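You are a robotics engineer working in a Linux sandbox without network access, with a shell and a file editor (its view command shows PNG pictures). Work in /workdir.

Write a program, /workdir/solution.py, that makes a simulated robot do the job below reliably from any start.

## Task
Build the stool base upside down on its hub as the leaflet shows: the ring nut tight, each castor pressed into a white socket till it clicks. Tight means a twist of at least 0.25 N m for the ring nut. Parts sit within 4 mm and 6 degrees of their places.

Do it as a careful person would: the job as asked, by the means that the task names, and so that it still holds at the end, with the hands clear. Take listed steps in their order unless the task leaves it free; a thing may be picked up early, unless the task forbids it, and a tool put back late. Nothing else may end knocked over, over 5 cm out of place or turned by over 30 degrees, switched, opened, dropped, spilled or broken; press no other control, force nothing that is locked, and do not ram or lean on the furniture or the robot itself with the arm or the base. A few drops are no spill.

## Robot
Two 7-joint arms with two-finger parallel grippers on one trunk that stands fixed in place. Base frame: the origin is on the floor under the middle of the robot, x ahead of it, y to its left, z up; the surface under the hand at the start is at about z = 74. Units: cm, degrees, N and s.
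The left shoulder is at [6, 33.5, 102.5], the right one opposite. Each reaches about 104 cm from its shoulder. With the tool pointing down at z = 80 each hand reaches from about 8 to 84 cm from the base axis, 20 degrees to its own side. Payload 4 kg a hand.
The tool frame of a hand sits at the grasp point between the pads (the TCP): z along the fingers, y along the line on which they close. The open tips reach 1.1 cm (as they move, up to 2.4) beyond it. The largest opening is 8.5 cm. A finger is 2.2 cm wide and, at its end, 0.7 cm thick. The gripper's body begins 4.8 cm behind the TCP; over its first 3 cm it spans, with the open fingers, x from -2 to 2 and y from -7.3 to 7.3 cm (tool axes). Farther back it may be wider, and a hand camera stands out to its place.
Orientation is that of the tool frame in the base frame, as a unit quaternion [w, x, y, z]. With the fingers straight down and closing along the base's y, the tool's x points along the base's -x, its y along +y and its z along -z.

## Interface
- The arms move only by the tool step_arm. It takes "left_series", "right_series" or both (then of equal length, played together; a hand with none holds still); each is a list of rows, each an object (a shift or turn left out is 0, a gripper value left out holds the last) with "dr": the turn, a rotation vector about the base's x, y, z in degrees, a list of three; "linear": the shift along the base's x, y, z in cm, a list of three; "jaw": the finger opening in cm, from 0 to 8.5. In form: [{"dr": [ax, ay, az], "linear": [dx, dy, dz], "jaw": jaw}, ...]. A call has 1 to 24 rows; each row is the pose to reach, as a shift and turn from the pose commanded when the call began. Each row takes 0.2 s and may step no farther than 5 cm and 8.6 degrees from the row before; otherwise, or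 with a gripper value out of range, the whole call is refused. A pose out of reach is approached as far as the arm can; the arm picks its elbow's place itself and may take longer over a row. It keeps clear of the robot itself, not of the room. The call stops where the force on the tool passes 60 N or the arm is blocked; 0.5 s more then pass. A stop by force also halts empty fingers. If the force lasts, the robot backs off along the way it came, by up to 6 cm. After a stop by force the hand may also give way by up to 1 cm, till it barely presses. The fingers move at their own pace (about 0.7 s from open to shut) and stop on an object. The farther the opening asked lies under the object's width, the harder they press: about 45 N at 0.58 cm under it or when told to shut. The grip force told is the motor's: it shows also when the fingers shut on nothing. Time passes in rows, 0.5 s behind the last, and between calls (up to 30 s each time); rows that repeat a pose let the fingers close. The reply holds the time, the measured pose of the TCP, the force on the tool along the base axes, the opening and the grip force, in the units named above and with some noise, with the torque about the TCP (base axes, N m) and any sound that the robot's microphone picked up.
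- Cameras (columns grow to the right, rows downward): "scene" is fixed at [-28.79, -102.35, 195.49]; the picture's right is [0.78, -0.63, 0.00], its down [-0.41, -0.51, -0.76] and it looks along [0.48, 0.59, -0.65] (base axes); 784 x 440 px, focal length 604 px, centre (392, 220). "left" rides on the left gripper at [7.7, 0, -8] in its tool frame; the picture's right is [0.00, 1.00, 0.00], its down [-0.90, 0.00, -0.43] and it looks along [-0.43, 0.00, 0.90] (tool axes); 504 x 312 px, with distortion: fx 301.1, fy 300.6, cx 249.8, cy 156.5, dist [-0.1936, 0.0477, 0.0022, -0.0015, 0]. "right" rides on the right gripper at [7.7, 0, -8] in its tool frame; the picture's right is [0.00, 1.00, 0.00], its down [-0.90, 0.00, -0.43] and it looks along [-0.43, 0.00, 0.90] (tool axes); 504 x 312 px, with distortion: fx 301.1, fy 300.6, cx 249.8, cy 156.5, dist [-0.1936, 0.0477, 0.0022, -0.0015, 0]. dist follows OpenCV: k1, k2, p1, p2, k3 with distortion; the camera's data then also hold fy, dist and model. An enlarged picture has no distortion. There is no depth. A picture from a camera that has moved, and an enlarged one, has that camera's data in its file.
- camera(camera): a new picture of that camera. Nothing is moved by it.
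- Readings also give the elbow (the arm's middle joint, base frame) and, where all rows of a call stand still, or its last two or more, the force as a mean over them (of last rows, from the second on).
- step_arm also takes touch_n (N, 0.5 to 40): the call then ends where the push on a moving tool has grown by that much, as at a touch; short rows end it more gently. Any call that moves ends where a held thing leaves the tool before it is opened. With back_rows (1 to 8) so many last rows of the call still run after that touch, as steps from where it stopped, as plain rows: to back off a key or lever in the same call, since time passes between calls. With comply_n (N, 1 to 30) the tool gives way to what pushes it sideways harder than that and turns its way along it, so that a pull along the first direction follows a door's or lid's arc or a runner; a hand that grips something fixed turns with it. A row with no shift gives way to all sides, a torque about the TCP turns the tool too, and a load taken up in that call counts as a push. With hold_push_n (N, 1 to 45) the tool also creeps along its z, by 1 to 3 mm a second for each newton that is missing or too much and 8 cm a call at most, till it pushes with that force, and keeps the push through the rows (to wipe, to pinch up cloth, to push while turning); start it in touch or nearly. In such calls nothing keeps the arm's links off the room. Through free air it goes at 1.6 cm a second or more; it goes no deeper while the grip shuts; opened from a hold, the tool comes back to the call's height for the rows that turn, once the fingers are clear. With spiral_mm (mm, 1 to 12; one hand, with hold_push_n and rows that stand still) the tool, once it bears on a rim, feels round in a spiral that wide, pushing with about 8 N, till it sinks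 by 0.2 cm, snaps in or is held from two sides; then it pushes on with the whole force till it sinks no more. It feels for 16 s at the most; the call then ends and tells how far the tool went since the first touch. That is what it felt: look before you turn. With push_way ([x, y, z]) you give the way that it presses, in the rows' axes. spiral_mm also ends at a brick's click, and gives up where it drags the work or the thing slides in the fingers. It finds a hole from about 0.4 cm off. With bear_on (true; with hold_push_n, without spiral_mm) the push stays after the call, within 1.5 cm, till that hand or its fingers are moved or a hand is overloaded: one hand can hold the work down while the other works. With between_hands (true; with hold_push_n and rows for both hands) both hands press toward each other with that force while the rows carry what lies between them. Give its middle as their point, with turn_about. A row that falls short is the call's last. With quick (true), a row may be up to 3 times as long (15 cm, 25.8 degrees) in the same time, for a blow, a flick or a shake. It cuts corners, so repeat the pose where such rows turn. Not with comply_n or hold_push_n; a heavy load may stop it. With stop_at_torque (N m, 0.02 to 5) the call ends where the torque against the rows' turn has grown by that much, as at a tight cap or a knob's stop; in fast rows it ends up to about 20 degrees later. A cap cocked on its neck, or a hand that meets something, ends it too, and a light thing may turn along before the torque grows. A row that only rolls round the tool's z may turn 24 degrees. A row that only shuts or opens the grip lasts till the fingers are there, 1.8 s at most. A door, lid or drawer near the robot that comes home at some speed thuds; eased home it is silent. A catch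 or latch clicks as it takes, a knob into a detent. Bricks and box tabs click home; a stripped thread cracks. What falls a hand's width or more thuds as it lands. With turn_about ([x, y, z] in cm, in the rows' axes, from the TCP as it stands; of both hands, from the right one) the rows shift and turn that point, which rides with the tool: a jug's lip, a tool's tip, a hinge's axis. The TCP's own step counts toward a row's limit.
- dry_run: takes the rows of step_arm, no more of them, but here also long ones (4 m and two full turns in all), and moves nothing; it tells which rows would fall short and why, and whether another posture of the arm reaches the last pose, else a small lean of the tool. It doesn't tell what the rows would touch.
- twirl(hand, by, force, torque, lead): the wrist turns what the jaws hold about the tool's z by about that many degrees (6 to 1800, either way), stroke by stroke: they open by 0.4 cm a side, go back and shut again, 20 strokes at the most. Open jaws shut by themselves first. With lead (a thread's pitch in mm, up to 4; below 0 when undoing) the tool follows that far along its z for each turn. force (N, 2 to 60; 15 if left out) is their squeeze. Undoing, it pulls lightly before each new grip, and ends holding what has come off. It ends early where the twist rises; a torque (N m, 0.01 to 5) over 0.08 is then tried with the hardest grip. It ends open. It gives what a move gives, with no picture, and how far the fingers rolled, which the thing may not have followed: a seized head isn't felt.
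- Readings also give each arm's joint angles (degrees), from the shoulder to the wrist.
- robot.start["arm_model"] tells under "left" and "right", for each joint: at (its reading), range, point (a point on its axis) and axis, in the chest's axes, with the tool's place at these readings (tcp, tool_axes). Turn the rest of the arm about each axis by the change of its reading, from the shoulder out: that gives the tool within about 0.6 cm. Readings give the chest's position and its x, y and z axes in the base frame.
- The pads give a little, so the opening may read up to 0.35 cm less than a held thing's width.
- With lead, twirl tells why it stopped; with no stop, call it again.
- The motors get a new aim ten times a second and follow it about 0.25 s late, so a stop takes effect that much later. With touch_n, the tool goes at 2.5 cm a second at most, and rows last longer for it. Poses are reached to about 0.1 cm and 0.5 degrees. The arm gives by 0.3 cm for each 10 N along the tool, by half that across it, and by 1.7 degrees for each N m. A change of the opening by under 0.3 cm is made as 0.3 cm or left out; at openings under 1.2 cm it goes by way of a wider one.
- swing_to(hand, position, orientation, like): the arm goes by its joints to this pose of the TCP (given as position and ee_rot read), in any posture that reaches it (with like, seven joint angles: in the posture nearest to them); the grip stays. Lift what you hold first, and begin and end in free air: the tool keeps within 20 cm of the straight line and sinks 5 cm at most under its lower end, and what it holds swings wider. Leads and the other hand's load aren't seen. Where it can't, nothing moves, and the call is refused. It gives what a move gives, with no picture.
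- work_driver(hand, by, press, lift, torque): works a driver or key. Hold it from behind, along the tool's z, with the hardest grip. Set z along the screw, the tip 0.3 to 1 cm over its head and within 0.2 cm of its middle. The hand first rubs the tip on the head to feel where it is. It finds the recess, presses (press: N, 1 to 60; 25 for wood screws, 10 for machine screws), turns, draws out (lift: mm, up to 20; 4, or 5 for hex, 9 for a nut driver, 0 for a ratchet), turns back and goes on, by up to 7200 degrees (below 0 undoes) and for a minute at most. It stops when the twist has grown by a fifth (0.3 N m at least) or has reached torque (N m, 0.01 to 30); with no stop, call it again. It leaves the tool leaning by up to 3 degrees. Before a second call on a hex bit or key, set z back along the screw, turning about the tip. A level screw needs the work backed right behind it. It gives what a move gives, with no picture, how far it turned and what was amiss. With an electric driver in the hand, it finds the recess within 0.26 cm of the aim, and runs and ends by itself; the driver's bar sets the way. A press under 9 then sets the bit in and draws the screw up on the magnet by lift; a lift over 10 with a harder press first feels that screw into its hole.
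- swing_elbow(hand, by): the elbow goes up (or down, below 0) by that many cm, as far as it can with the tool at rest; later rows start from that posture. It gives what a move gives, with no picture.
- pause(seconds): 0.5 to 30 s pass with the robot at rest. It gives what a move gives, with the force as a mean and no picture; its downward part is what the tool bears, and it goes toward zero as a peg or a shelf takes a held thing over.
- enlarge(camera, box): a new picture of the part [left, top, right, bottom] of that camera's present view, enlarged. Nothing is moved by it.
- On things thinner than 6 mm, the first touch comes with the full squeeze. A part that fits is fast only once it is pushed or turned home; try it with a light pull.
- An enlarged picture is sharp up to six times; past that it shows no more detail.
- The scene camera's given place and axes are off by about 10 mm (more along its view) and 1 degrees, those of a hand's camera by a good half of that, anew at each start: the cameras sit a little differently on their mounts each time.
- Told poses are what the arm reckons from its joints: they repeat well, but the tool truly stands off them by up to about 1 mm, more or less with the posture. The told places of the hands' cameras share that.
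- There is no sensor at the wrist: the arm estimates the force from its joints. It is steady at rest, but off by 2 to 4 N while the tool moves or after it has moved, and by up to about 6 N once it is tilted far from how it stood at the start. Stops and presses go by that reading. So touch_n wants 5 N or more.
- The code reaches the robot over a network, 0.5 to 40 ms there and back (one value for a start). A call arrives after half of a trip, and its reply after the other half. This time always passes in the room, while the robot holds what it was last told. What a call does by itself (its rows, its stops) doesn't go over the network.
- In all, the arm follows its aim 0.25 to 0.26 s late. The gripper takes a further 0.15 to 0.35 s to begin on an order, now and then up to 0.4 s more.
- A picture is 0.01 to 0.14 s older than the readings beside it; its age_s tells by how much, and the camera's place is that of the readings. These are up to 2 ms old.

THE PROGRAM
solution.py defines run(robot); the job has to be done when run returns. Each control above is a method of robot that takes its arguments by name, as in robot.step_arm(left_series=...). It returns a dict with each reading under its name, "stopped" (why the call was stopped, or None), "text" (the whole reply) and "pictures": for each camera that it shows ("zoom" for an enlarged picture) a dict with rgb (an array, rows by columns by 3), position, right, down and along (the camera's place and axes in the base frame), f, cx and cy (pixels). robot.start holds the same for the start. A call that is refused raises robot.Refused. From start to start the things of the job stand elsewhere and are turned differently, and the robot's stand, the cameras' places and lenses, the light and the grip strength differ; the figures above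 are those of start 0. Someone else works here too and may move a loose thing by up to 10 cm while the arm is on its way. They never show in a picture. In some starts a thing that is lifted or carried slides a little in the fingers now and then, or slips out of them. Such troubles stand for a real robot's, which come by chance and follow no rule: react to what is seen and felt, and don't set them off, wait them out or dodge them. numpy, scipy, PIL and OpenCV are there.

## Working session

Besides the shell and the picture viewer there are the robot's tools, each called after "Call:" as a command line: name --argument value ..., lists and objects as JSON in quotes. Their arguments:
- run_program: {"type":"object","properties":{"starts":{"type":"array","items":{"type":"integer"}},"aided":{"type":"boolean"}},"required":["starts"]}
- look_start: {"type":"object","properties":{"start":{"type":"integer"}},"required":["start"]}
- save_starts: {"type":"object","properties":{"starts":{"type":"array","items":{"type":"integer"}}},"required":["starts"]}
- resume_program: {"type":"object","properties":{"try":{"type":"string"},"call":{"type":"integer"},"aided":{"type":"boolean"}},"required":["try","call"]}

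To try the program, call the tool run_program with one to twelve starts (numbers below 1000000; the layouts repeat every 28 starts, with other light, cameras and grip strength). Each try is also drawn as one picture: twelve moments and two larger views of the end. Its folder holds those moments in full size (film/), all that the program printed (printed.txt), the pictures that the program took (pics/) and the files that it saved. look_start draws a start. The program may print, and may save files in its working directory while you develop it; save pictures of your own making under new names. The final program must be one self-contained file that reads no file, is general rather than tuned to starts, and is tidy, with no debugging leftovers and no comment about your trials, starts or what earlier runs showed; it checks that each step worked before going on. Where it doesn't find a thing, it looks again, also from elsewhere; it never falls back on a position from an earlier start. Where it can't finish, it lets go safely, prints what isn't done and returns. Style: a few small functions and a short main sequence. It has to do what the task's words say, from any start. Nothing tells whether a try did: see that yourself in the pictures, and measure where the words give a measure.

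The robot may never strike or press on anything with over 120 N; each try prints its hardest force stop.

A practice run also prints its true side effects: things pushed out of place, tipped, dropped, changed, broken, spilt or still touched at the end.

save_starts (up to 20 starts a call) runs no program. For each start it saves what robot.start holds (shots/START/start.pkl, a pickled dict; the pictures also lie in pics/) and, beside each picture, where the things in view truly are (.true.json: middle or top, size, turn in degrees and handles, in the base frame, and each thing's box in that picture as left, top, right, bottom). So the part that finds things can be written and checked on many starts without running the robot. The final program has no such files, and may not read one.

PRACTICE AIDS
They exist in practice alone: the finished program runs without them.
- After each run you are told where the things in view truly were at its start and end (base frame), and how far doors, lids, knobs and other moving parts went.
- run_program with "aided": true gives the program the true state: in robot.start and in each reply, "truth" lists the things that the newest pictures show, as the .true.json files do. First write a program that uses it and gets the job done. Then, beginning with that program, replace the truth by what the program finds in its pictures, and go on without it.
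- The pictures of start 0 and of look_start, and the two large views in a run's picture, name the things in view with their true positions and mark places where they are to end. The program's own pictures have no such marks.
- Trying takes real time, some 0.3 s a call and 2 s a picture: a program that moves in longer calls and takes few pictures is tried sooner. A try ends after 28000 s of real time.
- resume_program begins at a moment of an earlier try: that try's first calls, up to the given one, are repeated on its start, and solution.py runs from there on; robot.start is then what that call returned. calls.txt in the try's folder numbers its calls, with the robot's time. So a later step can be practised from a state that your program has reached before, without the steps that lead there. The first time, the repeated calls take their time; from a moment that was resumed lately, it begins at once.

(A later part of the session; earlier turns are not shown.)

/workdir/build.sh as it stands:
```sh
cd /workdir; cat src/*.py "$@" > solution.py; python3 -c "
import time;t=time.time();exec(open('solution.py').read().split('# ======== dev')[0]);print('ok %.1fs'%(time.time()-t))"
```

```bash
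cd /workdir && cat src/60_bench.py
```

```text
# ---------------------------------------------------------------- the bench and what lies on it

class Part:
    def __init__(self, kind, shape, T):
        self.kind, self.shape, self.pose = kind, shape, T
        self.in_hand, self.handled, self.fitted = None, False, False

    @property
    def middle(self):
        return put(self.pose, self.shape.middle)

    def sits_at(self, T, within=0.4):
        return norm((self.pose - T)[:3, 3]) < within and angle(self.pose[:3, 2], T[:3, 2]) < 5


Plan = namedtuple("Plan", "cost hand part grip goal")
APART = pose(-10 * Z)           # where a hand stands off a part that is passed on
MEETINGS = (pose(lattice((52, -10, 96), (64, 20, 96), 10))[:, None] @ spin(Z, [0, -20, 20])).reshape(-1, 4, 4)
HINDRANCE, TIGHT = 25, 0.08     # the cost of moving a part out of the way; the least room for the fingers


class Bench:
    def __init__(self, robot):
        self.hands = [Hand(robot, "left"), Hand(robot, "right")]
        self.parts, self.fixed, self.bounds = [], [], []
        self.hub = self.hub_part = None
        self.ghosts = []        # parts that weren't what or where they seemed
        self.setbacks = 0       # how often the present step has failed; with each the choice of grips varies more

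    def other(self, hand):
        return self.hands[hand is self.hands[0]]

    def loose(self, *kinds):
        return [part for part in self.parts if part.kind in (kinds or KINDS) and not part.fitted and part.in_hand is None]

    def fitted(self, kind):
        return [part for part in self.parts if part.kind is kind and part.fitted]

    def forget(self, part):
        self.parts.remove(part)
        self.ghosts.append(part)

    def vacancies(self, kind):
        """The empty seats of a kind, as (the part that bears it, the pose on that), the farthest first."""
        bases = self.fitted(kind.base) if kind.base else [self.hub_part]
        return [(base, seat) for base in sorted(bases, key=lambda base: -base.middle[0]) for seat in kind.seats
                if all(norm((part.pose - base.pose @ seat)[:3, 3]) > 2 for part in self.fitted(kind))]

    def things(self, *but):
        """All that stands or lies on the bench, as (shape, pose)."""
        things = self.fixed + [(part.shape, part.pose) for part in self.parts if part.in_hand is None]
        return [(shape, T) for shape, T in things if all(T is not part.pose for part in but)]

    def obstacles(self, hand, *but):
        return self.things(*but) + self.bounds + [(ELBOW_ROOM, self.other(hand).post)]

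    def park(self, hand):
        if norm(hand.pose - hand.post) > 1:
            hand.travel(hand.post, self.things() + self.bounds)
        if not hand.held:
            hand.jaw(8.5)

    def go(self, hand, T, sink=0.0):
        """Send the other hand to its post, and this one to a pose."""
        self.park(self.other(hand))
        hand.travel(T, self.obstacles(hand), sink)

    def face(self, hand, point, distance, heading, slant):
        """Turn an empty hand's camera on a point; a heading above 0 looks outward on the hand's own side."""
        self.go(hand, hand.viewpoint(point, distance, heading * hand.side, slant, self.obstacles(hand)))
        hand.jaw(8.5)
        return hand

    # ------------------------------------------------------------ looking

    def find_hub(self):
        for hand, x, y in ((0, 64, 3), (1, 64, -8), (0, 62, 20), (1, 62, -22)):
            view = self.face(self.hands[hand], np.array([x, y, SURFACE]), 44, 180, 5).look()
            T, support = hub_near(view, (45, -35, SURFACE - TABLE - 0.9), (90, 35, SURFACE - TABLE + 1), np.arange(-36, 36, 8))
            if support > 0.55:
                return self.set_hub(pose(T[:3, 3], turn_between(pose(), T) * Z))
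        raise Trouble("the hub wasn't found")

    def set_hub(self, hub):
        self.hub, self.hub_part = hub, Part(None, HUB, hub)
        self.fixed = [(shape, hub @ T) for shape, T in JIG] + [(HUB, hub)]
        self.bounds = [(shape, hub @ T) for shape, T in SURROUNDINGS]

    def calibrate(self):
        """Calibrate both cameras on the hub, and choose the posts from which they watch it."""
        at, sightings = self.hub[:3, 3], []
        for hand, (heading, slant) in product(self.hands, ((-200, 8), (-100, 22), (-25, 42))):
            view = self.face(hand, at, 28, heading, slant).look()
            T, support = hub_near(view, at - 1.8, at + 1.9, turn_between(pose(), self.hub)[2:])
            sightings += [(view, T)] * (support > 0.55)
        if any(sum(view.hand is hand for view, _ in sightings) < 2 for hand in self.hands):
            raise Trouble("the hub wasn't seen well enough")
        self.set_hub(calibrate(self.hub, sightings))
        for hand in self.hands:
            hand.post = hand.viewpoint(at + 2 * Z, 57, -72 * hand.side, 56, self.bounds)

    def survey(self):
        """Find the hub and the parts."""
        self.find_hub()
        self.calibrate()
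        at = self.hub[:3, 3]
        views = [self.face(hand, at + (x, y * hand.side, -3), 42, heading, slant).look() for hand in self.hands[::-1]
                 for x, y, heading, slant in ((-5, 32, -25, 30), (-2, 36, 70, 30), (-1, 42, 180, 5), (-1, 17, 180, 5))]
        for kind in KINDS:
            self.spot(kind, views, at + (-25, -62, 0), at + (24, 55, TABLE + kind.rise))
        for hand in self.hands[::-1]:
            self.park(hand)
        for hand in self.hands:
            view = hand.look(at, 7)
            hand.drift = aligned(view, HUB, self.hub, self.things(self.hub_part), 0.3).told @ inv(view.told)

    def spot(self, kind, views, low, high):
        """Add the missing parts of a kind that the views show in a region; doubtful finds give way to clearer ones."""
        missing, things, finds = kind.count - sum(part.kind is kind for part in self.parts), self.things(), []
        for T, support in islice(search(kind, views, low, high, things, self.hub), 2 * missing + 8 if missing else 0):
            part = Part(kind, kind.shape, tidied(kind, T))
            support -= kind.least + 0.05 * sum(ghost.kind is kind and norm(ghost.middle - part.middle) < 2 for ghost in self.ghosts)
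            if support > 0:
                finds.append((support, part))
                things.append((kind.shape, T))
            if sum(support > 0.07 for support, _ in finds) == missing:
                break
        self.parts += [part for _, part in sorted(finds, key=lambda find: -find[0])[:missing]]

    def look_round(self, point):
        """Look afresh at what lies round a point; parts that have found their seats by themselves count as fitted."""
        spot = np.r_[point[:2], self.hub[2, 3] + BOARD]
        hand = self.hands[int(spot[1] < self.hub[1, 3] / 2)]
        views = [self.face(hand, spot, 38, heading, slant).look() for heading, slant in ((-30, 30), (60, 30), (180, 5))]
        for part in [part for part in self.loose() if norm(part.middle - spot) < 15]:
            if not self.inspect(part, views, 0.45):
                self.forget(part)
            elif part.kind is CASTOR:
                part.pose = with_stem(part.pose, views, self.things(part))
        for kind in KINDS:
            self.spot(kind, views, spot - (19, 19, 0), spot + (19, 19, 7.5))
        for part in self.loose(LEG, PLATE, SOCKET):
            part.fitted = any(part.sits_at(base.pose @ seat, 0.6) for base, seat in self.vacancies(part.kind))

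    def uncover(self, kind):
        """Move aside the castors that may hide a part of a kind, first those whose stems are propped up; yields where they lay."""
        covers = [part for part in self.loose(CASTOR) if not part.handled and kind.shape.radius < part.shape.radius]
        for part in sorted(covers, key=lambda part: -clearance(put(part.pose, STEM_LINE), self.things(part)).min()):
            place = part.middle
            for _ in range(3):
                if part in self.loose() and not part.handled:
                    self.set_aside(part)
            yield place

    def look_for(self, kind, near):
        """Look round a place, farther and farther from it, and at last under other parts, till a further part of a kind is found."""
        spots = put(self.hub, lattice((-12, -48, BOARD), (12, 48, BOARD), 24))
        count = sum(part.kind is kind for part in self.parts)
        for spot in chain([near], spots[np.argsort(norm(spots - near, axis=1))], self.uncover(kind)):
            self.look_round(spot)
            if sum(part.kind is kind for part in self.parts) > count:
                return
        raise Trouble(f"a {kind.name} is missing")

    def sight(self, hand, point, radius):
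        """Close views of a point from the working hand, and from the other one at its post."""
        near, far = hand.look(point, radius), self.other(hand).look(point, radius)
        far.screens += [*near.screens, (WRIST, hand.pose)]
        far.told = far.hand.drift @ far.told
        return [near, far]

    def inspect(self, part, views, least):
        """Bring a part's pose up to date; tells whether the views show it there."""
        starts = tidied(part.kind, part.pose) @ spin(Z, [0, -15, 15, 30] if part.kind is NUT else [0])
        T, support = best(track(part.shape, start, views, self.things(part), part.kind.trust) for start in starts)
        if support > least:
            part.pose = T
        return support > least

    def register(self, base, views, part, T):
        """The views aligned on the base for a part at the pose T; the base's pose, unless it is the hub, is brought up to date."""
        things = self.things(base, part) + [(part.shape, T)]
        if base is not self.hub_part:
            seen, support = track(base.shape, base.pose, views, things, (0.3, 0.3, 0.12, 0.1, 0.1, 0.1))
            base.pose = seen if support > 0.4 else base.pose
        return [aligned(view, base.shape, base.pose, things, 0.15) for view in views]

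    def in_fingers(self, hand, views):
        """Bring up to date how the held part, which may slide or turn, sits between the pads; tells whether the views show it."""
        part, things, trust = hand.held, self.things(), np.array([0.35, 0.15, 0.35, 1.5, 5, 1.5])
        T, pads = hand.pose @ part.in_hand, put(hand.pose, (tip_reach(hand.gap) - 0.6) * Z)
        fits = [track(part.shape, T, views, things, trust, hand.pose)]
        if fits[0][1] < 0.65:
            fits += [track(part.shape, turned_about(T, pads, turn * hand.pose[:3, 1]), views, things, trust * (2, 1, 2, 1, 1, 1), hand.pose)
                     for turn in (-40, -25, -12, 0, 12, 25, 40)]
        T, support = best(fits)
        if support > 0.48:
            part.in_hand = inv(hand.pose) @ (with_stem(T, views, things) if part.kind is CASTOR else T)
        return support > 0.48

    # ------------------------------------------------------------ planning

    def in_the_way(self, points, margin, *but):
        return [part for part in self.loose() if part not in but and clearance(points, [(part.shape, part.pose)], margin + 0.1).min() < margin]

    def covers(self, part, T):
        """The loose parts that lie over a part at a pose."""
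        return self.in_the_way(put(raised(T, np.arange(1, 5)), part.shape.skin), 0, part)

    def blockers(self, part, goal):
        return self.in_the_way(put(goal, part.shape.skin), 1, part)

    def hindrances(self, plan):
        """The loose parts that have to go before a plan can be carried out."""
        _, hand, part, grip, goal = plan
        points = np.vstack([hand.sweep(part.pose @ grip.pose, grip), hand.sweep(goal @ grip.held, grip)])
        return self.covers(part, part.pose) + self.blockers(part, goal) + self.in_the_way(points, TIGHT, part)

    def crowding(self, hand, part, T, grip):
        """The cost of the lack of room for a grip on a part, with the tool at a pose."""
        points, hindrances = hand.sweep(T, grip), []
        room = clearance(points, self.obstacles(hand, part), 1.5).min()
        if room < TIGHT and (hindrances := self.in_the_way(points, TIGHT, part)):
            room = clearance(points, self.obstacles(hand, part, *hindrances), 1.5).min()
        return 0.6 / room - 0.4 + HINDRANCE * len(hindrances) if room >= TIGHT else np.inf

    def picks(self, part, start, firm=True):
        """The ways (cost, hand, grip) to take hold of a part that lies at a pose."""
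        grips = [grip for grip in part.kind.grips if grip.firm >= firm]
        poses, covered, found = start @ np.array([grip.pose for grip in grips]), HINDRANCE * len(self.covers(part, start)), []
        for hand in self.hands:
            costs = hand.effort(poses) + 8 * poses[:, 2, 1] ** 2 + [grip.cost for grip in grips]
            costs, easy = costs + random.uniform(0, 1.5 * self.setbacks, len(grips)), 0
            for i in np.argsort(costs)[:250]:
                if costs[i] < np.inf and easy < 70 and (crowding := self.crowding(hand, part, poses[i], grips[i])) < np.inf:
                    found.append((costs[i] + crowding + covered, hand, grips[i]))
                    easy += crowding < HINDRANCE
        return found

    def plans(self, part, picks, goals, goal_costs=0):
        """Yields for each goal that a part can be brought to the easiest way to do so, the easiest goal first."""
        queue, met = [], set()
        for hand in self.hands:
            if own := [k for k, pick in enumerate(picks) if pick[1] is hand]:
                costs = hand.effort(goals @ np.array([picks[k][2].held for k in own])[:, None]) + goal_costs
                queue += [(picks[own[k]][0] + costs[k, g], own[k], g, False) for k, g in zip(*np.nonzero(costs < np.inf))]
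        queue = sorted(queue)[:1500]
        while queue:
            cost, k, g, checked = heappop(queue)
            _, hand, grip = picks[k]
            if g not in met and not checked:
                heappush(queue, (cost + self.crowding(hand, part, goals[g] @ grip.held, grip), k, g, True))
            elif g not in met and cost < np.inf:
                met.add(g)
                yield Plan(cost, hand, part, grip, goals[g])

    def plan(self, part, start, goals):
        costs = [HINDRANCE * len(self.blockers(part, goal)) for goal in goals]
        return next(self.plans(part, self.picks(part, start), goals, costs), None)

    def handiest(self, hand, goals, goal_costs=0):
        """The goal that the held part is most easily brought to as it is held, if any."""
        part, held = hand.held, inv(hand.held.in_hand)
        grip = Grip(held, held, hand.gap, hand.gap + PLAY, 0, True)
        plans = self.plans(part, [(0, hand, grip)], goals, goal_costs)
        return next((plan.goal for plan in plans if self.crowding(hand, part, plan.goal @ held, grip) < HINDRANCE), None)

    def free_places(self, part, in_hand, apart=10, margin=1.5):
        """Poses, with their costs, in which a part can be put down on the board clear of all else and of the stool.

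        At worst it is put down just as it hangs from an upright hand."""
        anyhow = resting(part.shape, [pose(turn=turn_between(pose(), DOWN @ in_hand))], 30)
        stands, stand_costs = np.vstack([part.kind.stands, anyhow]), np.r_[part.kind.stand_costs, np.full(len(anyhow), 60)]
        taken = self.things(part)[1:] + self.bounds + [(LEG.shape, seat) for seat in self.hub @ SEATS]
        spots, chosen, poses, costs = put(self.hub, lattice((-15, -39, BOARD), (12, 40, BOARD), 3)), [], [], []
        far = norm(spots - put(self.hub, (-14, 0, 0)), axis=1) + 6 * (9 - clearance(spots, taken, 9))
        for spot in spots[np.argsort(far)]:
            if len(chosen) * apart < 50 and all(norm(spot - other) > apart for other in chosen):
                points = put(pose(spot) @ stands, part.shape.skin[::3])
                inside = (abs(put(inv(self.hub), points)[..., :2] - (1.3, 0)) < (20, 44)).all((1, 2))
                if (free := inside & (clearance(points, taken).min(1) > margin)).any():
                    chosen.append(spot)
                    poses.extend(pose(spot) @ stands[free])
                    costs.extend(stand_costs[free])
        return np.reshape(poses, (-1, 4, 4)), np.array(costs)

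    def place_for(self, hand):
        """A pose in which to put the held part down, with as much room as can be had."""
        for apart, margin in ((10, 1.5), (0.2, 0.8), (0.2, -1)):
            if (goal := self.handiest(hand, *self.free_places(hand.held, hand.held.in_hand, apart, margin))) is not None:
                return goal
        raise Trouble(f"there is no place for the {hand.held.kind.name}")

    def meeting(self, hand, part, grip, second):
        """The cost, and the part's pose in the air, for passing it from a hand with one grip to the other with a second."""
        a, b, other = grip.held[:3, 2], second.held[:3, 2], self.other(hand)
        giver = [(fingers(round(grip.opening, 1)), grip.held), (WRIST, grip.held)]
        taker = put(second.held @ pose(np.outer([0, -4, -8], Z)), hand_points(second.opening + 2))
        if not 70 < angle(a, b) < 110 or clearance(taker, giver).min() < 1.5:
            return np.inf, None
        across, up = hand.side * unit(b - a), -unit(a + b)
        poses = MEETINGS @ inv(frame(part.shape.middle, [np.cross(across, up), across, up]))
        costs = sum(hand.effort(poses @ grip.held @ off) + other.effort(poses @ second.held @ off) for off in (pose(), APART))
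        return costs.min() + second.cost, poses[costs.argmin()]

    def relay(self, parts, goals):
        """For an overturned leg, which no hand can right by itself: the plans of the hand that lifts it and of the one that takes it."""
        for leg in [part for part in parts if part.kind is LEG and part.pose[2, 2] < 0.6]:
            for cost, hand, grip in sorted(self.picks(leg, leg.pose, False), key=lambda pick: pick[0])[:30]:
                seconds = [(self.meeting(hand, leg, grip, second)[0], self.other(hand), second) for second in LEG.grips if second.firm and second.cost < 3]
                plan = next(self.plans(leg, seconds, goals), None)
                if plan and cost + plan.cost < HINDRANCE:
                    return Plan(cost, hand, leg, grip, self.meeting(hand, leg, grip, plan.grip)[1]), plan

    # ------------------------------------------------------------ handling

    def grab(self, plan):
        """Pick a part up as planned, unless a close look shows that it lies otherwise."""
        _, hand, part, grip, _ = plan
        expected = part.pose
        self.go(hand, raised(part.pose @ grip.pose, HOVER), HOVER)
        hand.jaw(8.5)
        views = self.sight(hand, part.middle, part.shape.radius + 1)
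        if not self.inspect(part, views[:1], 0.53):
            self.forget(part)
            self.look_for(part.kind, part.middle)
            return False
        if part.kind is CASTOR:
            part.pose = with_stem(part.pose, views, self.things(part))
        T = part.pose @ grip.pose
        if norm(turn_between(expected, part.pose)) > 12 or clearance(hand.sweep(T, grip), self.things(part)).min() < 0:
            return False
        hand.jaw(grip.opening)
        hand.reach(raised(T, 3.5), 0.15)
        hand.move(T, 0.5, touch_n=12)
        if norm((hand.pose - T)[:3, 3]) > 0.4:
            raise Trouble(f"the fingers met something over the {part.kind.name}")
        hand.jaw(0)
        for height in (0, 2):
            hand.reach(raised(T, height), 1, pace=0.7)
            if abs(hand.gap - grip.width) > (0.35 if grip.firm and grip.opening < grip.width + PLAY + 0.1 else 0.9):
                if hand.gap < 1:
                    self.forget(part)
                hand.move(T, 0.3, touch_n=10)
                hand.jaw(grip.opening)
                raise Trouble(f"the {part.kind.name} wasn't caught")
        hand.held, hand.clicked, part.in_hand = part, False, inv(grip.held)
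        hand.reach(raised(T, HOVER), pace=1)
        return True

    def let_go(self, hand):
        part, hand.held = hand.held, None
        part.pose, part.in_hand, part.handled = hand.pose @ part.in_hand, None, True
        hand.jaw(hand.gap + PLAY)

    def put_down(self, hand, goal):
        """Lay the held part down at a goal or, if it proves to sit otherwise in the fingers, at any free place."""
        part, expected = hand.held, hand.held.in_hand
        self.go(hand, raised(goal @ inv(expected), 4), 4)
        self.in_fingers(hand, self.sight(hand, put(hand.pose @ expected, part.shape.middle), part.shape.radius + 1.5))
        if norm(turn_between(expected, part.in_hand)) > 12:
            goal = self.place_for(hand)
            self.go(hand, raised(goal @ inv(part.in_hand), 4), 4)
        hand.move(raised(goal @ inv(part.in_hand), -0.1), 0.3, touch_n=10)
        self.let_go(hand)
        hand.reach(raised(hand.pose, HOVER))

    def pass_on(self, giver, taker):
        """Pick a part up and pass it from one hand to the other as their plans say, unless it proves to lie otherwise."""
        (_, hand, part, grip, T), (_, other, _, second, _) = giver, taker
        if not self.grab(giver):
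            return False
        self.go(hand, T @ grip.held @ APART)
        other.travel(T @ second.held @ APART, self.things() + self.bounds + [(part.shape, hand.pose @ part.in_hand), (WRIST, hand.pose)])
        hand.reach(T @ grip.held, pace=2)
        try:
            if not self.in_fingers(hand, self.sight(hand, put(T, part.shape.middle), part.shape.radius + 2)):
                raise Trouble(f"the {part.kind.name} can't be made out in the fingers")
            T = hand.pose @ part.in_hand @ second.held
            other.jaw(second.opening + 2)
            other.reach(T @ pose(-5 * Z), pace=2)
            other.reach(T, 0.2, pace=0.5, touch_n=12)
            other.jaw(0)
            if abs(other.gap - second.width) > 0.6:
                other.jaw(second.opening)
                raise Trouble(f"the {part.kind.name} wasn't passed on")
            self.let_go(hand)
            other.held, other.clicked, part.in_hand = part, False, inv(second.held)
        finally:
            for each in sorted(self.hands, key=lambda each: each.held is part):
                each.reach(each.pose @ APART, pace=2)
        return True

    def set_aside(self, part, goals=None, depth=2):
        """Move a part, or what hinders that, to a free place, if it may be to one from which it is easily brought to a goal."""
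        def total(plan):
            onward = goals is not None and self.plan(part, plan.goal, goals)
            return plan.cost + (onward.cost if onward else 50)
        if not (picks := self.picks(part, part.pose, False)):
            return False
        places, costs = self.free_places(part, inv(min(picks, key=lambda pick: pick[0])[2].held))
        if relay := self.relay([part], places[costs == 0]):
            if self.pass_on(*relay):
                self.put_down(relay[1].hand, relay[1].goal)
            return True
        plans = islice(self.plans(part, picks, places, costs), 1 if goals is None else 24)
        if not (plan := min(plans, key=total, default=None)):
            return False
        if hindrances := self.hindrances(plan):
            return depth > 0 and any(self.set_aside(other, None, depth - 1) for other in hindrances)
        if self.grab(plan):
            self.put_down(plan.hand, plan.goal)
        return True

    def fetch(self, kind, goals):
        """Take up a part of a kind in a grip that suits one of the goals, first moving it or other parts as needed."""
        for _ in range(10):
            if not self.loose(kind):
                self.look_for(kind, self.hub[:3, 3])
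            parts = self.loose(kind)
            if relay := self.relay(parts, goals):
                if self.pass_on(*relay):
                    return relay[1]
                continue
            plan = min(filter(None, (self.plan(part, part.pose, goals) for part in parts)), key=lambda plan: plan.cost, default=None)
            hindrances = self.hindrances(plan) if plan else []
            if plan and not hindrances:
                if self.grab(plan):
                    return plan
            elif not any(self.set_aside(part, goals if part in parts else None) for part in hindrances + parts):
                for part in parts:
                    self.forget(part)
                break
        raise Trouble(f"no {kind.name} could be picked up")

    def line_up(self, hand, base, seats, height):
        """Bring the held part to a height over one of its seats in the base's frame, going by both cameras; gives that seat."""
        part, seat = hand.held, None
        for _ in range(7):
            if fresh := seat is None:
                if (goal := self.handiest(hand, base.pose @ seats)) is None:
                    raise Trouble(f"the {part.kind.name} can't be brought to its place as it is held")
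                seat = inv(base.pose) @ goal
                self.go(hand, raised(base.pose @ seat @ inv(part.in_hand), height + 2.5), height + 2.5)
            expected, goal = hand.pose @ part.in_hand, base.pose @ seat
            views = self.sight(hand, (expected + goal)[:3, 3] / 2, min(part.shape.radius, 4.5) + 2 + 1.5 * fresh)
            if not self.in_fingers(hand, self.register(base, views, part, expected)):
                raise Trouble(f"the {part.kind.name} can't be made out in the fingers")
            T = hand.pose @ part.in_hand
            if norm(turn_between(expected, T)) > 12:
                seat = None
                continue
            if part.kind is not LEG:
                seat = seat @ spin(Z, turn_between(pose(), inv(goal) @ T)[2])
            goal = base.pose @ seat
            hand.reach(raised(goal @ inv(part.in_hand), height), 0.15)
            if not fresh and norm((T - goal)[:2, 3]) + norm(turn_between(T, goal)) / 10 < 0.3:
                return seat
        raise Trouble(f"the {part.kind.name} couldn't be lined up")

    def release(self, hand):
        """Lift a hand off its work and put down what it still holds; gives the part that it has lost, if any."""
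        hand.call("pause", seconds=1)
        if lost := hand.gap < 1 and hand.held:
            self.let_go(hand)
            self.parts.remove(lost)
        if hand.pose[2, 3] < TRAVEL_HEIGHT - 2:
            hand.move(raised(hand.pose, HOVER), 0.5, touch_n=20)
        if hand.held:
            self.put_down(hand, self.place_for(hand))
        return lost

    def recover(self):
        """After a trouble: empty the hands, and look afresh where they were at work and for what they have lost."""
        for hand in self.hands:
            place, at_work = hand.pose[:3, 3], hand.held or hand.pose[2, 3] < TRAVEL_HEIGHT
            if lost := self.release(hand):
                self.look_for(lost.kind, place)
            elif at_work:
                self.look_round(place)
```

```bash
cd /workdir && cat src/70_job.py
```

```text
# ---------------------------------------------------------------- the job

YAWS = spin(Z, np.arange(0, 360, 15))
TWIST = 0.5     # N m, for the ring nut


def lower(hand, goal):
    """Lower the held part toward its goal till it bears on something; tells how far over the goal it is then."""
    hand.move(raised(goal @ inv(hand.held.in_hand), -0.25), 0.25, touch_n=10)
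    return (hand.pose @ hand.held.in_hand - goal)[2, 3]


def insert(bench, hand, base, seats, height, slack=0.35):
    """Line the held part up and lower it into a seat, feeling round if it bears on the rim; gives that seat."""
    for attempt in range(3):
        seat = bench.line_up(hand, base, seats, height)
        if (left := lower(hand, base.pose @ seat)) > slack and attempt:
            hand.step([{}] * 2, hold_push_n=10, spiral_mm=3, push_way=[0, 0, -1])
            left = lower(hand, base.pose @ seat)
        if left < slack or hand.clicked:
            return seat
        hand.move(raised(hand.pose, height), 0.5, touch_n=20)
    raise Trouble(f"the {hand.held.kind.name} wouldn't go in")


def press(hand):
    """Press the held part down, harder each time, till it clicks. The aim leans inward, as the arm gives outward."""
    way = 0.15 * unit((hand.shoulder - hand.pose[:3, 3]) * (1, 1, 0)) - Z
    for preload, force in ((0, 25), (0, 40), (1, 40)):
        if preload and not hand.clicked:
            hand.step([{"linear": (preload * way).tolist()}])
        if not hand.clicked:
            hand.step([{"linear": (0.3 * k * way).tolist()} for k in range(1, 25)], touch_n=force)
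    if not hand.clicked:
        raise Trouble(f"the {hand.held.kind.name} didn't click")


def back_off(hand):
    hand.reach(raised(hand.pose, HOVER), pace=2)
    hand.jaw(8.5)


def confirm(bench, hand, part, base, seat):
    """Make sure, from other sides too if need be, that a part is seen in its seat."""
    for heading in (None, -40, 150):
        part.pose = base.pose @ seat
        if heading:
            bench.face(hand, part.middle, 28, heading, 25)
        views = bench.register(base, bench.sight(hand, part.middle, part.shape.radius + 3), part, part.pose)
        if bench.inspect(part, views, 0.48) and part.sits_at(base.pose @ seat):
            return
    raise Trouble(f"the {part.kind.name} doesn't sit in its place")


def leave(bench, hand, base, seat):
    """Let go of a part, lift the hand and make sure that it has stayed in its seat; gives it."""
    part = hand.held
    bench.let_go(hand)
    back_off(hand)
    confirm(bench, hand, part, base, seat)
    return part


def clear_seats(bench):
    """Move aside what lies where the legs are to go."""
    for _ in range(8):
        blockers = bench.in_the_way(put(bench.hub @ SEATS, LEG.shape.skin), 2, *bench.loose(LEG))
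        if not any(bench.set_aside(part) for part in blockers):
            return


def fit_leg(bench):
    clear_seats(bench)
    _, hand, _, _, goal = bench.fetch(LEG, np.array([bench.hub @ seat for _, seat in bench.vacancies(LEG)]))
    seat = insert(bench, hand, bench.hub_part, inv(bench.hub) @ goal[None], 4.3)
    leave(bench, hand, bench.hub_part, seat).fitted = True


def lay_plate(bench):
    hand = bench.fetch(PLATE, bench.hub @ YAWS).hand
    leave(bench, hand, bench.hub_part, insert(bench, hand, bench.hub_part, YAWS, 4)).fitted = True


def start_nut(bench):
    """Lay the ring nut on the thread, unless it is there; gives it."""
    for nut in bench.loose(NUT):
        if norm(nut.middle - put(bench.hub, (NUT_LOOSE + NUT_HOME) / 2 * Z)) < 0.8:
            return nut
    seats = raised(YAWS, NUT_LOOSE + 0.2)
    hand = bench.fetch(NUT, bench.hub @ seats).hand
    return leave(bench, hand, bench.hub_part, raised(insert(bench, hand, bench.hub_part, seats, 2), -0.2))


def screw_nut(bench):
    nut = start_nut(bench)
    grips = tool_pose(put(bench.hub, (NUT_LOOSE + 1.4) * Z), np.arange(0, 360, 30))
    _, hand, T = min(((effort, hand, T) for hand in bench.hands for effort, T in zip(hand.effort(grips), grips)), key=lambda way: way[0])
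    bench.go(hand, raised(T, 4), 4)
    hand.jaw(7.6)
    hand.reach(T, 0.15, pace=0.5, touch_n=12)
    if not any("torque" in str(hand.call("twirl", hand=hand.name, by=720, force=15, torque=TWIST, lead=2.5)["stopped"]) for _ in range(4)):
        raise Trouble("the ring nut doesn't get tight")
    back_off(hand)
    confirm(bench, hand, nut, bench.hub_part, NUT.seats[0])
    nut.fitted = True


def fit_socket(bench):
    leg, seat = bench.vacancies(SOCKET)[0]
    seats = raised(seat @ YAWS, 1)          # the fingers let it drop the last bit
    hand = bench.fetch(SOCKET, leg.pose @ seats).hand
    leave(bench, hand, leg, raised(insert(bench, hand, leg, seats, 1.8, 0.45), -1)).fitted = True


def fit_castor(bench):
    socket, seat = bench.vacancies(CASTOR)[0]
    _, hand, castor, _, _ = bench.fetch(CASTOR, socket.pose @ seat @ YAWS)
    seat = insert(bench, hand, socket, seat @ YAWS, 2.7, 0.8)
    press(hand)
    bench.let_go(hand)
    castor.pose, castor.fitted = socket.pose @ seat, True
    back_off(hand)


def persist(bench, step, kind=None):
    """Do a step, as long as it is still called for; after a trouble, sort things out and try again."""
    for bench.setbacks in range(10):
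        try:
            if bench.setbacks:
                bench.recover()
            if kind is None or bench.vacancies(kind):
                step(bench)
            return
        except (Trouble, ValueError) as trouble:
            print(f"{step.__name__}: {trouble}")
    raise Trouble(f"{step.__name__} failed time and again")


STEPS = ((LEG, fit_leg), (PLATE, lay_plate), (NUT, screw_nut), (SOCKET, fit_socket), (CASTOR, fit_castor))


def run(robot):
    bench = Bench(robot)
    try:
        persist(bench, Bench.survey)
        for kind, step in STEPS:
            while bench.vacancies(kind):
                persist(bench, step, kind)
        print("The stool base is built.")
    except Trouble as trouble:
        left = [f"{count} x {kind.name}" for kind, _ in STEPS if (count := kind.count - len(bench.fitted(kind)))]
        print(f"Gave up, as {trouble}. Not fitted: {', '.join(left)}.")
    for hand in bench.hands:
        with suppress(Trouble):
            bench.release(hand)
        with suppress(Trouble):
            bench.park(hand)
```

```bash
cd /workdir && bash build.sh dev/dbg.py
```

```text
ok 6.6s
```

Call:
run_program --starts '[23,26,21,51,54,18,5,6]' --aided true

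```text
start 23: the program ran to its end; ended at 2218 s after 1517 calls; force stops 0; side effects: none; picture: runs/036_start23/film.png
truly, at the start (base frame, cm): stool leg middle [50.2, 44.8, 77.8], turned 90.0 degrees; white socket middle [64.0, -16.0, 76.1], turned -104.0 degrees; stool leg middle [56.3, 44.8, 77.8], turned 90.0 degrees; white socket middle [76.9, -22.2, 76.1], turned 66.0 degrees; stool leg middle [62.4, 44.8, 77.8], turned 90.0 degrees; white socket middle [82.1, -24.5, 76.1], turned -151.0 degrees; stool leg middle [72.4, 44.7, 77.8], turned 123.0 degrees; white socket middle [47.1, -39.4, 75.2], turned 138.0 degrees; stool leg middle [81.9, 23.3, 76.8], turned 89.0 degrees; white socket middle [64.5, -38.5, 75.2], turned 55.0 degrees; clamp plate middle [55.2, -10.2, 75.4], turned -90.0 degrees; stool castor middle [48.6, -38.9, 76.0], turned 17.0 degrees; stool castor middle [55.1, -17.7, 77.0], turned -131.0 degrees; stool castor middle [80.8, -38.1, 76.0], turned 105.0 degrees; stool castor middle [64.5, -23.9, 76.9], turned 84.0 degrees; stool castor middle [66.5, -0.7, 76.9], turned 21.0 degrees
truly, at the end (base frame, cm): stool leg middle [71.2, 23.1, 78.4], turned 71.0 degrees; white socket middle [86.5, 11.8, 80.5], turned -36.0 degrees; stool leg middle [57.9, 5.1, 78.4], turned -145.0 degrees; white socket middle [73.4, -6.0, 80.5], turned 154.0 degrees; stool leg middle [58.0, 18.9, 78.4], turned 144.0 degrees; white socket middle [73.6, 30.0, 80.5], turned -67.0 degrees; stool leg middle [71.1, 0.8, 78.4], turned -72.0 degrees; white socket middle [52.2, 23.2, 80.5], turned 87.0 degrees; stool leg middle [79.3, 11.9, 78.4], turned -1.0 degrees; white socket middle [52.0, 1.0, 80.5], turned -73.0 degrees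; clamp plate middle [67.5, 11.9, 79.4], turned -61.0 degrees; stool castor middle [52.4, 24.4, 83.1], turned 83.0 degrees; stool castor middle [73.1, -7.2, 83.1], turned -101.0 degrees; stool castor middle [72.8, 29.0, 83.1], turned -127.0 degrees; stool castor middle [51.3, 2.0, 83.1], turned 125.0 degrees; stool castor middle [85.3, 12.2, 83.1], turned 165.0 degrees
[99 195s 298] survey [67.53 12.01 79.03] r[ 0.   0.  -0.1] [1, 1, 5, 5, 4] drift [ 0.06 -0.1  -0.04] [ 0.02  0.09 -0.03]
[197 306s] fit_leg: the left hand  in row 3 (left hand): the held thing left the tool; 
[218 344s 479] look_for leg [56.34 39.85 93.02]
[815 1088s 1622] look_for socket [67.53 12.01 79.03]
[1085 1568s 2245] look_for socket [41.05 28.59 75.29]
[1146 1635s] fit_castor: the right hand  in row 3 (right hand): the held thing left the tool; 
[1168 1670s 2407] look_for castor [ 55.74 -11.93  93.02]
[1186 1700s] fit_castor: the right arm's swing  (right hand): the held thing left the tool; 
[1208 1733s 2492] look_for castor [ 68.08 -19.53  94.09]
[1513 2206s] The stool base is built.
[1516 2218s 3297] end [1, 1, 5, 5, 5] aside cccccc presses 5

start 26: the program ran to its end; ended at 1912 s after 1270 calls; force stops 0; side effects: none; picture: runs/036_start26/film.png
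truly, at the start (base frame, cm): stool leg middle [50.2, 34.8, 77.8], turned 90.0 degrees; white socket middle [66.9, -32.7, 76.1], turned -86.0 degrees; stool leg middle [56.3, 34.8, 77.8], turned 90.0 degrees; white socket middle [84.4, -25.7, 76.1], turned 93.0 degrees; stool leg middle [62.4, 34.8, 77.8], turned 90.0 degrees; white socket middle [72.9, -25.9, 76.1], turned 111.0 degrees; stool leg middle [68.5, 34.8, 77.8], turned 90.0 degrees; white socket middle [61.7, -17.0, 76.1], turned -26.0 degrees; stool leg middle [80.3, 37.3, 76.4], turned 101.0 degrees; white socket middle [73.7, -46.7, 75.2], turned 160.0 degrees; clamp plate middle [51.3, -23.6, 75.4], turned 84.0 degrees; stool castor middle [48.9, -14.6, 76.9], turned 74.0 degrees; stool castor middle [56.5, -12.1, 76.9], turned -134.0 degrees; stool castor middle [59.2, -51.2, 77.2], turned -35.0 degrees; stool castor middle [58.8, -33.2, 78.4], turned 0.0 degrees; stool castor middle [63.4, -11.9, 76.9], turned 23.0 degrees
truly, at the end (base frame, cm): stool leg middle [70.9, -9.3, 78.4], turned -73.0 degrees; white socket middle [73.8, 20.0, 80.5], turned -146.0 degrees; stool leg middle [58.1, 9.1, 78.4], turned 143.0 degrees; white socket middle [52.0, -8.9, 80.5], turned 23.0 degrees; stool leg middle [71.4, 13.2, 78.4], turned 71.0 degrees; white socket middle [52.3, 13.5, 80.5], turned -109.0 degrees; stool leg middle [79.3, 1.8, 78.4], turned -1.0 degrees; white socket middle [86.5, 1.7, 80.5], turned -22.0 degrees; stool leg middle [57.8, -4.7, 78.4], turned -145.0 degrees; white socket middle [73.1, -16.2, 80.5], turned -175.0 degrees; clamp plate middle [67.5, 2.0, 79.4], turned -144.0 degrees; stool castor middle [72.4, -15.1, 83.1], turned 121.0 degrees; stool castor middle [73.0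, 20.9, 83.1], turned 129.0 degrees; stool castor middle [51.0, -8.1, 83.1], turned 142.0 degrees; stool castor middle [87.5, 2.3, 83.1], turned 30.0 degrees; stool castor middle [53.1, 12.6, 83.1], turned -51.0 degrees
[102 218s 320] survey [67.54  1.91 79.04] r[ 0.   0.  -0.1] [1, 1, 5, 4, 5] drift [ 0.04 -0.09 -0.02] [-0.15  0.15  0.12]
[320 506s] fit_leg: the left hand  in row 3 (left hand): the held thing left the tool; 
[341 544s 705] look_for leg [50.23 32.12 92.39]
[1185 1782s 2776] look_for castor [67.54  1.91 79.04]
[1265 1907s] The stool base is built.
[1268 1912s 2998] end [1, 1, 5, 5, 5] aside cccccc presses 6

start 21: the program ran to its end; ended at 1450 s after 1066 calls; force stops 0; side effects: none; picture: runs/036_start21/film.png
truly, at the start (base frame, cm): stool leg middle [50.2, 44.8, 77.8], turned 90.0 degrees; white socket middle [73.1, -19.7, 76.1], turned 133.0 degrees; stool leg middle [56.3, 44.8, 77.8], turned 90.0 degrees; white socket middle [79.3, -23.1, 76.1], turned 145.0 degrees; stool leg middle [62.4, 44.8, 77.8], turned 90.0 degrees; white socket middle [83.6, -17.4, 76.1], turned -128.0 degrees; stool leg middle [68.5, 44.8, 77.8], turned 90.0 degrees; white socket middle [48.6, -37.3, 75.2], turned 39.0 degrees; stool leg middle [80.2, 41.1, 76.8], turned 105.0 degrees; white socket middle [68.5, -38.0, 75.2], turned -173.0 degrees; clamp plate middle [50.6, -12.9, 75.4], turned 119.0 degrees; stool castor middle [76.8, -36.6, 76.0], turned -34.0 degrees; stool castor middle [58.7, -35.0, 76.0], turned -28.0 degrees; stool castor middle [63.5, -7.0, 76.9], turned -175.0 degrees; stool castor middle [62.0, -22.5, 76.9], turned 95.0 degrees; stool castor middle [65.1, 0.7, 77.0], turned 21.0 degrees
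truly, at the end (base frame, cm): stool leg middle [58.1, 19.1, 78.4], turned 143.0 degrees; white socket middle [86.5, 11.7, 80.5], turned -145.0 degrees; stool leg middle [57.8, 5.3, 78.4], turned -145.0 degrees; white socket middle [73.8, 30.0, 80.5], turned -172.0 degrees; stool leg middle [70.9, 0.7, 78.4], turned -72.0 degrees; white socket middle [52.4, 23.4, 80.5], turned -67.0 degrees; stool leg middle [71.4, 23.2, 78.4], turned 71.0 degrees; white socket middle [73.1, -6.1, 80.5], turned -167.0 degrees; stool leg middle [79.3, 11.8, 78.4], turned -1.0 degrees; white socket middle [51.9, 1.1, 80.5], turned 43.0 degrees; clamp plate middle [67.5, 12.1, 79.4], turned 55.0 degrees; stool castor middle [51.2, 23.5, 83.1], turned 173.0 degrees; stool castor middle [52.6, 0.1, 83.1], turned -54.0 degrees; stool castor middle [73.1, 29.0, 83.1], turned -124.0 degrees; stool castor middle [72.2, -5.3, 83.1], turned 136.0 degrees; stool castor middle [85.3, 11.4, 83.1], turned -165.0 degrees
[101 195s 285] survey [67.44 12.02 79.  ] r[0. 0. 0.] [1, 1, 5, 5, 5] drift [ 0.05 -0.07  0.03] [0.   0.13 0.01]
[576 827s] fit_socket: the socket wasn't caught
[1057 1445s] The stool base is built.
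[1060 1450s 2372] end [1, 1, 5, 5, 5] aside ccc presses 5

start 51: the program ran to its end; ended at 2132 s after 1461 calls; force stops 0; side effects: none; picture: runs/036_start51/film.png
truly, at the start (base frame, cm): stool leg middle [50.2, 44.8, 77.8], turned 90.0 degrees; white socket middle [64.0, -16.0, 76.1], turned -104.0 degrees; stool leg middle [56.3, 44.8, 77.8], turned 90.0 degrees; white socket middle [76.9, -22.2, 76.1], turned 66.0 degrees; stool leg middle [62.4, 44.8, 77.8], turned 90.0 degrees; white socket middle [82.1, -24.5, 76.1], turned -151.0 degrees; stool leg middle [72.4, 44.7, 77.8], turned 123.0 degrees; white socket middle [47.1, -39.4, 75.2], turned 138.0 degrees; stool leg middle [81.9, 23.3, 76.8], turned 89.0 degrees; white socket middle [64.5, -38.5, 75.2], turned 55.0 degrees; clamp plate middle [55.2, -10.2, 75.4], turned -90.0 degrees; stool castor middle [48.6, -38.9, 76.0], turned 17.0 degrees; stool castor middle [55.1, -17.7, 77.0], turned -131.0 degrees; stool castor middle [80.8, -38.1, 76.0], turned 105.0 degrees; stool castor middle [64.5, -23.9, 76.9], turned 84.0 degrees; stool castor middle [66.5, -0.7, 76.9], turned 21.0 degrees
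truly, at the end (base frame, cm): stool leg middle [79.3, 11.8, 78.4], turned 0.0 degrees; white socket middle [86.5, 11.7, 80.5], turned -33.0 degrees; stool leg middle [71.0, 0.8, 78.4], turned -72.0 degrees; white socket middle [73.6, 29.9, 80.5], turned 96.0 degrees; stool leg middle [71.3, 23.1, 78.4], turned 71.0 degrees; white socket middle [52.5, 23.4, 80.5], turned -91.0 degrees; stool leg middle [58.2, 19.0, 78.4], turned 143.0 degrees; white socket middle [52.0, 1.2, 80.5], turned 41.0 degrees; stool leg middle [57.9, 5.3, 78.4], turned -145.0 degrees; white socket middle [73.2, -6.1, 80.5], turned -49.0 degrees; clamp plate middle [67.5, 12.0, 79.4], turned -180.0 degrees; stool castor middle [87.5, 12.4, 83.1], turned 32.0 degrees; stool castor middle [51.2, 0.2, 83.1], turned -129.0 degrees; stool castor middle [51.3, 23.5, 83.1], turned 174.0 degrees; stool castor middle [72.9, 28.9, 83.1], turned -123.0 degrees; stool castor middle [72.3, -5.3, 83.1], turned 139.0 degrees
[100 198s 289] survey [67.43 12.01 78.94] r[0.  0.  0.2] [1, 1, 5, 5, 4] drift [-0.1  -0.01 -0.08] [0.02 0.01 0.  ]
[159 296s 411] look_for leg [50.17 44.68 77.83]
[295 438s] fit_leg: the leg can't be made out in the fingers
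[1090 1633s 2412] look_for socket [67.43 12.01 78.94]
[1206 1768s] fit_castor: the castor can't be brought to its place as it is held
[1451 2123s] The stool base is built.
[1454 2132s 3298] end [1, 1, 5, 5, 5] aside cccc presses 6

start 54: the program ran to its end; ended at 1560 s after 1107 calls; force stops 0; side effects: none; picture: runs/036_start54/film.png
truly, at the start (base frame, cm): stool leg middle [50.2, 34.8, 77.8], turned 90.0 degrees; white socket middle [66.9, -32.7, 76.1], turned -86.0 degrees; stool leg middle [56.3, 34.8, 77.8], turned 90.0 degrees; white socket middle [84.4, -25.7, 76.1], turned 93.0 degrees; stool leg middle [62.4, 34.8, 77.8], turned 90.0 degrees; white socket middle [72.9, -25.9, 76.1], turned 111.0 degrees; stool leg middle [68.5, 34.8, 77.8], turned 90.0 degrees; white socket middle [61.7, -17.0, 76.1], turned -26.0 degrees; stool leg middle [80.3, 37.3, 76.4], turned 101.0 degrees; white socket middle [73.7, -46.7, 75.2], turned 160.0 degrees; clamp plate middle [51.3, -23.6, 75.4], turned 84.0 degrees; stool castor middle [48.9, -14.6, 76.9], turned 74.0 degrees; stool castor middle [56.5, -12.1, 76.9], turned -134.0 degrees; stool castor middle [59.2, -51.2, 77.2], turned -35.0 degrees; stool castor middle [58.8, -33.2, 78.4], turned 0.0 degrees; stool castor middle [63.4, -11.9, 76.9], turned 23.0 degrees
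truly, at the end (base frame, cm): stool leg middle [58.1, 9.1, 78.4], turned 143.0 degrees; white socket middle [73.8, 20.0, 80.5], turned -39.0 degrees; stool leg middle [71.4, 13.2, 78.4], turned 71.0 degrees; white socket middle [51.9, -8.9, 80.5], turned 0.0 degrees; stool leg middle [71.0, -9.1, 78.4], turned -72.0 degrees; white socket middle [52.4, 13.5, 80.5], turned -99.0 degrees; stool leg middle [79.3, 1.8, 78.4], turned -1.0 degrees; white socket middle [86.5, 1.8, 80.5], turned 43.0 degrees; stool leg middle [57.8, -4.8, 78.4], turned -145.0 degrees; clamp plate middle [67.5, 2.0, 79.4], turned 85.0 degrees; stool castor middle [72.1, -16.6, 83.1], turned -149.0 degrees; stool castor middle [73.4, 18.8, 83.1], turned -108.0 degrees; stool castor middle [51.8, -7.7, 83.1], turned 96.0 degrees; stool castor middle [87.6, 2.4, 83.1], turned 30.0 degrees; stool castor middle [51.2, 13.9, 83.1], turned 160.0 degrees; ring nut middle [67.5, 2.0, 80.9], turned 95.0 degrees
[101 222s 327] survey [67.5   2.   79.01] r[ 0.   0.  -0.1] [1, 1, 5, 5, 5] drift [ 0.04 -0.06  0.05] [-0.    0.12 -0.13]
[1101 1554s] The stool base is built.
[1104 1560s 2540] end [1, 1, 5, 5, 5] aside ccccc presses 5

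start 18: the program ran to its end; ended at 1361 s after 996 calls; force stops 0; side effects: none; picture: runs/036_start18/film.png
truly, at the start (base frame, cm): stool leg middle [46.7, 34.7, 76.6], turned 117.0 degrees; white socket middle [83.4, -23.8, 76.1], turned -81.0 degrees; stool leg middle [56.3, 44.8, 77.8], turned 90.0 degrees; white socket middle [76.1, -12.3, 76.1], turned -140.0 degrees; stool leg middle [62.4, 44.8, 77.8], turned 90.0 degrees; white socket middle [77.0, -23.6, 76.1], turned 14.0 degrees; stool leg middle [68.5, 44.8, 77.8], turned 90.0 degrees; white socket middle [60.5, -1.8, 76.1], turned -17.0 degrees; stool leg middle [81.4, 21.8, 76.8], turned -132.0 degrees; white socket middle [74.6, -36.1, 75.2], turned -21.0 degrees; clamp plate middle [50.7, -11.6, 75.4], turned -156.0 degrees; stool castor middle [53.0, -24.5, 77.8], turned 77.0 degrees; stool castor middle [65.6, -3.9, 76.9], turned -175.0 degrees; stool castor middle [49.6, -36.1, 76.0], turned -146.0 degrees; stool castor middle [61.2, -22.5, 76.9], turned -87.0 degrees; stool castor middle [62.5, -39.7, 76.0], turned 55.0 degrees
truly, at the end (base frame, cm): stool leg middle [71.0, 0.9, 78.4], turned -73.0 degrees; white socket middle [52.4, 23.5, 80.5], turned 3.0 degrees; stool leg middle [57.9, 5.3, 78.4], turned -146.0 degrees; white socket middle [73.7, 30.0, 80.5], turned -86.0 degrees; stool leg middle [71.4, 23.2, 78.4], turned 71.0 degrees; white socket middle [52.0, 1.2, 80.5], turned 168.0 degrees; stool leg middle [58.1, 19.1, 78.4], turned 143.0 degrees; white socket middle [86.6, 11.7, 80.5], turned 19.0 degrees; stool leg middle [79.4, 11.8, 78.4], turned -1.0 degrees; white socket middle [73.0, -6.1, 80.5], turned -97.0 degrees; clamp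 plate middle [67.6, 12.1, 79.4], turned 98.0 degrees; stool castor middle [87.6, 12.4, 83.1], turned 31.0 degrees; stool castor middle [72.6, 29.5, 83.1], turned -153.0 degrees; stool castor middle [52.9, 22.4, 83.1], turned -66.0 degrees; stool castor middle [52.7, 0.3, 83.1], turned -54.0 degrees; stool castor middle [72.1, -5.2, 83.1], turned 138.0 degrees
[100 191s 260] survey [67.62 12.15 78.91] r[ 0.  0. -0.] [1, 1, 5, 5, 5] drift [ 0.03 -0.1   0.01] [0.02 0.09 0.  ]
[128 243s 323] look_for leg [56.27 44.95 77.76]
[989 1355s] The stool base is built.
[992 1361s 2277] end [1, 1, 5, 5, 5] aside c presses 6

start 5: the program ran to its end; ended at 1512 s after 1123 calls; force stops 0; side effects: none; picture: runs/036_start5/film.png
truly, at the start (base frame, cm): stool leg middle [49.3, 20.6, 76.8], turned 94.0 degrees; white socket middle [73.2, -28.5, 76.1], turned -90.0 degrees; stool leg middle [56.3, 29.8, 77.8], turned 90.0 degrees; white socket middle [78.0, -34.7, 76.1], turned -123.0 degrees; stool leg middle [62.4, 29.8, 77.8], turned 90.0 degrees; white socket middle [83.8, -40.2, 76.1], turned 150.0 degrees; stool leg middle [82.2, 6.7, 76.8], turned -47.0 degrees; white socket middle [82.7, -53.1, 75.2], turned 135.0 degrees; stool leg middle [73.9, 26.3, 76.8], turned 147.0 degrees; white socket middle [75.6, -50.5, 74.9], turned 8.0 degrees; clamp plate middle [51.5, -26.1, 75.4], turned 90.0 degrees; stool castor middle [60.8, -52.8, 76.0], turned 26.0 degrees; stool castor middle [63.2, -16.1, 76.9], turned 49.0 degrees; stool castor middle [70.3, -43.7, 76.9], turned 101.0 degrees; stool castor middle [61.2, -37.9, 76.9], turned 94.0 degrees; stool castor middle [54.4, -50.9, 76.1], turned -85.0 degrees
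truly, at the end (base frame, cm): stool leg middle [79.3, -3.2, 78.4], turned -1.0 degrees; stool leg middle [58.1, 4.2, 78.4], turned 143.0 degrees; white socket middle [73.1, -21.2, 80.5], turned -9.0 degrees; stool leg middle [57.9, -9.7, 78.4], turned -145.0 degrees; stool leg middle [70.9, -14.3, 78.4], turned -73.0 degrees; white socket middle [86.5, -3.3, 80.5], turned 149.0 degrees; stool leg middle [71.4, 8.2, 78.4], turned 71.0 degrees; white socket middle [52.0, -13.8, 80.5], turned -120.0 degrees; clamp plate middle [67.5, -2.9, 79.4], turned 93.0 degrees; stool castor middle [52.7, -14.8, 83.1], turned -54.0 degrees; stool castor middle [53.0, 7.5, 83.1], turned -55.0 degrees; stool castor middle [72.6, 14.8, 83.1], turned -169.0 degrees; stool castor middle [72.4, -20.1, 83.1], turned 122.0 degrees; stool castor middle [85.5, -3.9, 83.1], turned -151.0 degrees; ring nut middle [67.5, -3.0, 80.9], turned -129.0 degrees
[102 215s 300] survey [67.53 -2.88 79.13] r[ 0.  0. -0.] [1, 1, 5, 5, 5] drift [-0.03 -0.06 -0.01] [0.09 0.14 0.03]
[443 557s] screw_nut: the ring nut wasn't caught
[1114 1506s] The stool base is built.
[1117 1512s 2468] end [1, 1, 5, 5, 5] aside sccc presses 5

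start 6: the program ran to its end; ended at 1346 s after 1003 calls; force stops 0; side effects: none; picture: runs/036_start6/film.png
truly, at the start (base frame, cm): stool leg middle [50.2, 44.8, 77.8], turned 90.0 degrees; white socket middle [76.7, -12.3, 76.1], turned 129.0 degrees; stool leg middle [56.3, 44.8, 77.8], turned 90.0 degrees; white socket middle [73.5, -20.3, 76.1], turned -28.0 degrees; stool leg middle [62.4, 44.8, 77.8], turned 90.0 degrees; white socket middle [68.7, -24.5, 76.1], turned 135.0 degrees; stool leg middle [81.1, 23.9, 76.8], turned -75.0 degrees; white socket middle [63.8, -7.9, 76.1], turned -91.0 degrees; stool leg middle [75.7, 42.7, 76.8], turned 132.0 degrees; white socket middle [78.7, -31.9, 76.1], turned -94.0 degrees; clamp plate middle [55.4, -12.2, 75.4], turned -88.0 degrees; stool castor middle [59.6, -39.9, 77.2], turned 56.0 degrees; stool castor middle [51.8, -23.2, 78.4], turned 0.0 degrees; stool castor middle [72.1, -30.3, 77.2], turned -148.0 degrees; stool castor middle [58.8, -23.2, 78.4], turned 0.0 degrees; stool castor middle [66.6, -35.2, 76.1], turned -146.0 degrees
truly, at the end (base frame, cm): stool leg middle [71.3, 23.2, 78.4], turned 71.0 degrees; white socket middle [73.7, 30.1, 80.5], turned 105.0 degrees; stool leg middle [58.1, 19.1, 78.4], turned 143.0 degrees; white socket middle [52.4, 23.5, 80.5], turned -24.0 degrees; stool leg middle [57.8, 5.2, 78.4], turned -145.0 degrees; white socket middle [73.1, -6.0, 80.5], turned -84.0 degrees; stool leg middle [79.2, 11.9, 78.4], turned 0.0 degrees; white socket middle [86.4, 11.9, 80.5], turned -8.0 degrees; stool leg middle [70.9, 0.8, 78.4], turned -73.0 degrees; white socket middle [52.0, 1.1, 80.5], turned 60.0 degrees; clamp plate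 middle [67.5, 12.1, 79.4], turned 122.0 degrees; stool castor middle [51.0, 0.4, 83.1], turned -144.0 degrees; stool castor middle [51.3, 23.0, 83.1], turned -155.0 degrees; stool castor middle [72.8, 29.2, 83.1], turned -138.0 degrees; stool castor middle [72.3, -7.0, 83.1], turned -131.0 degrees; stool castor middle [85.5, 11.0, 83.1], turned -135.0 degrees
[101 195s 288] survey [67.55 11.99 79.02] r[0.  0.  0.3] [1, 1, 5, 5, 5] drift [-0.07 -0.11  0.04] [0.08 0.13 0.01]
[990 1336s] The stool base is built.
[994 1346s 2203] end [1, 1, 5, 5, 5] aside cc presses 5
```

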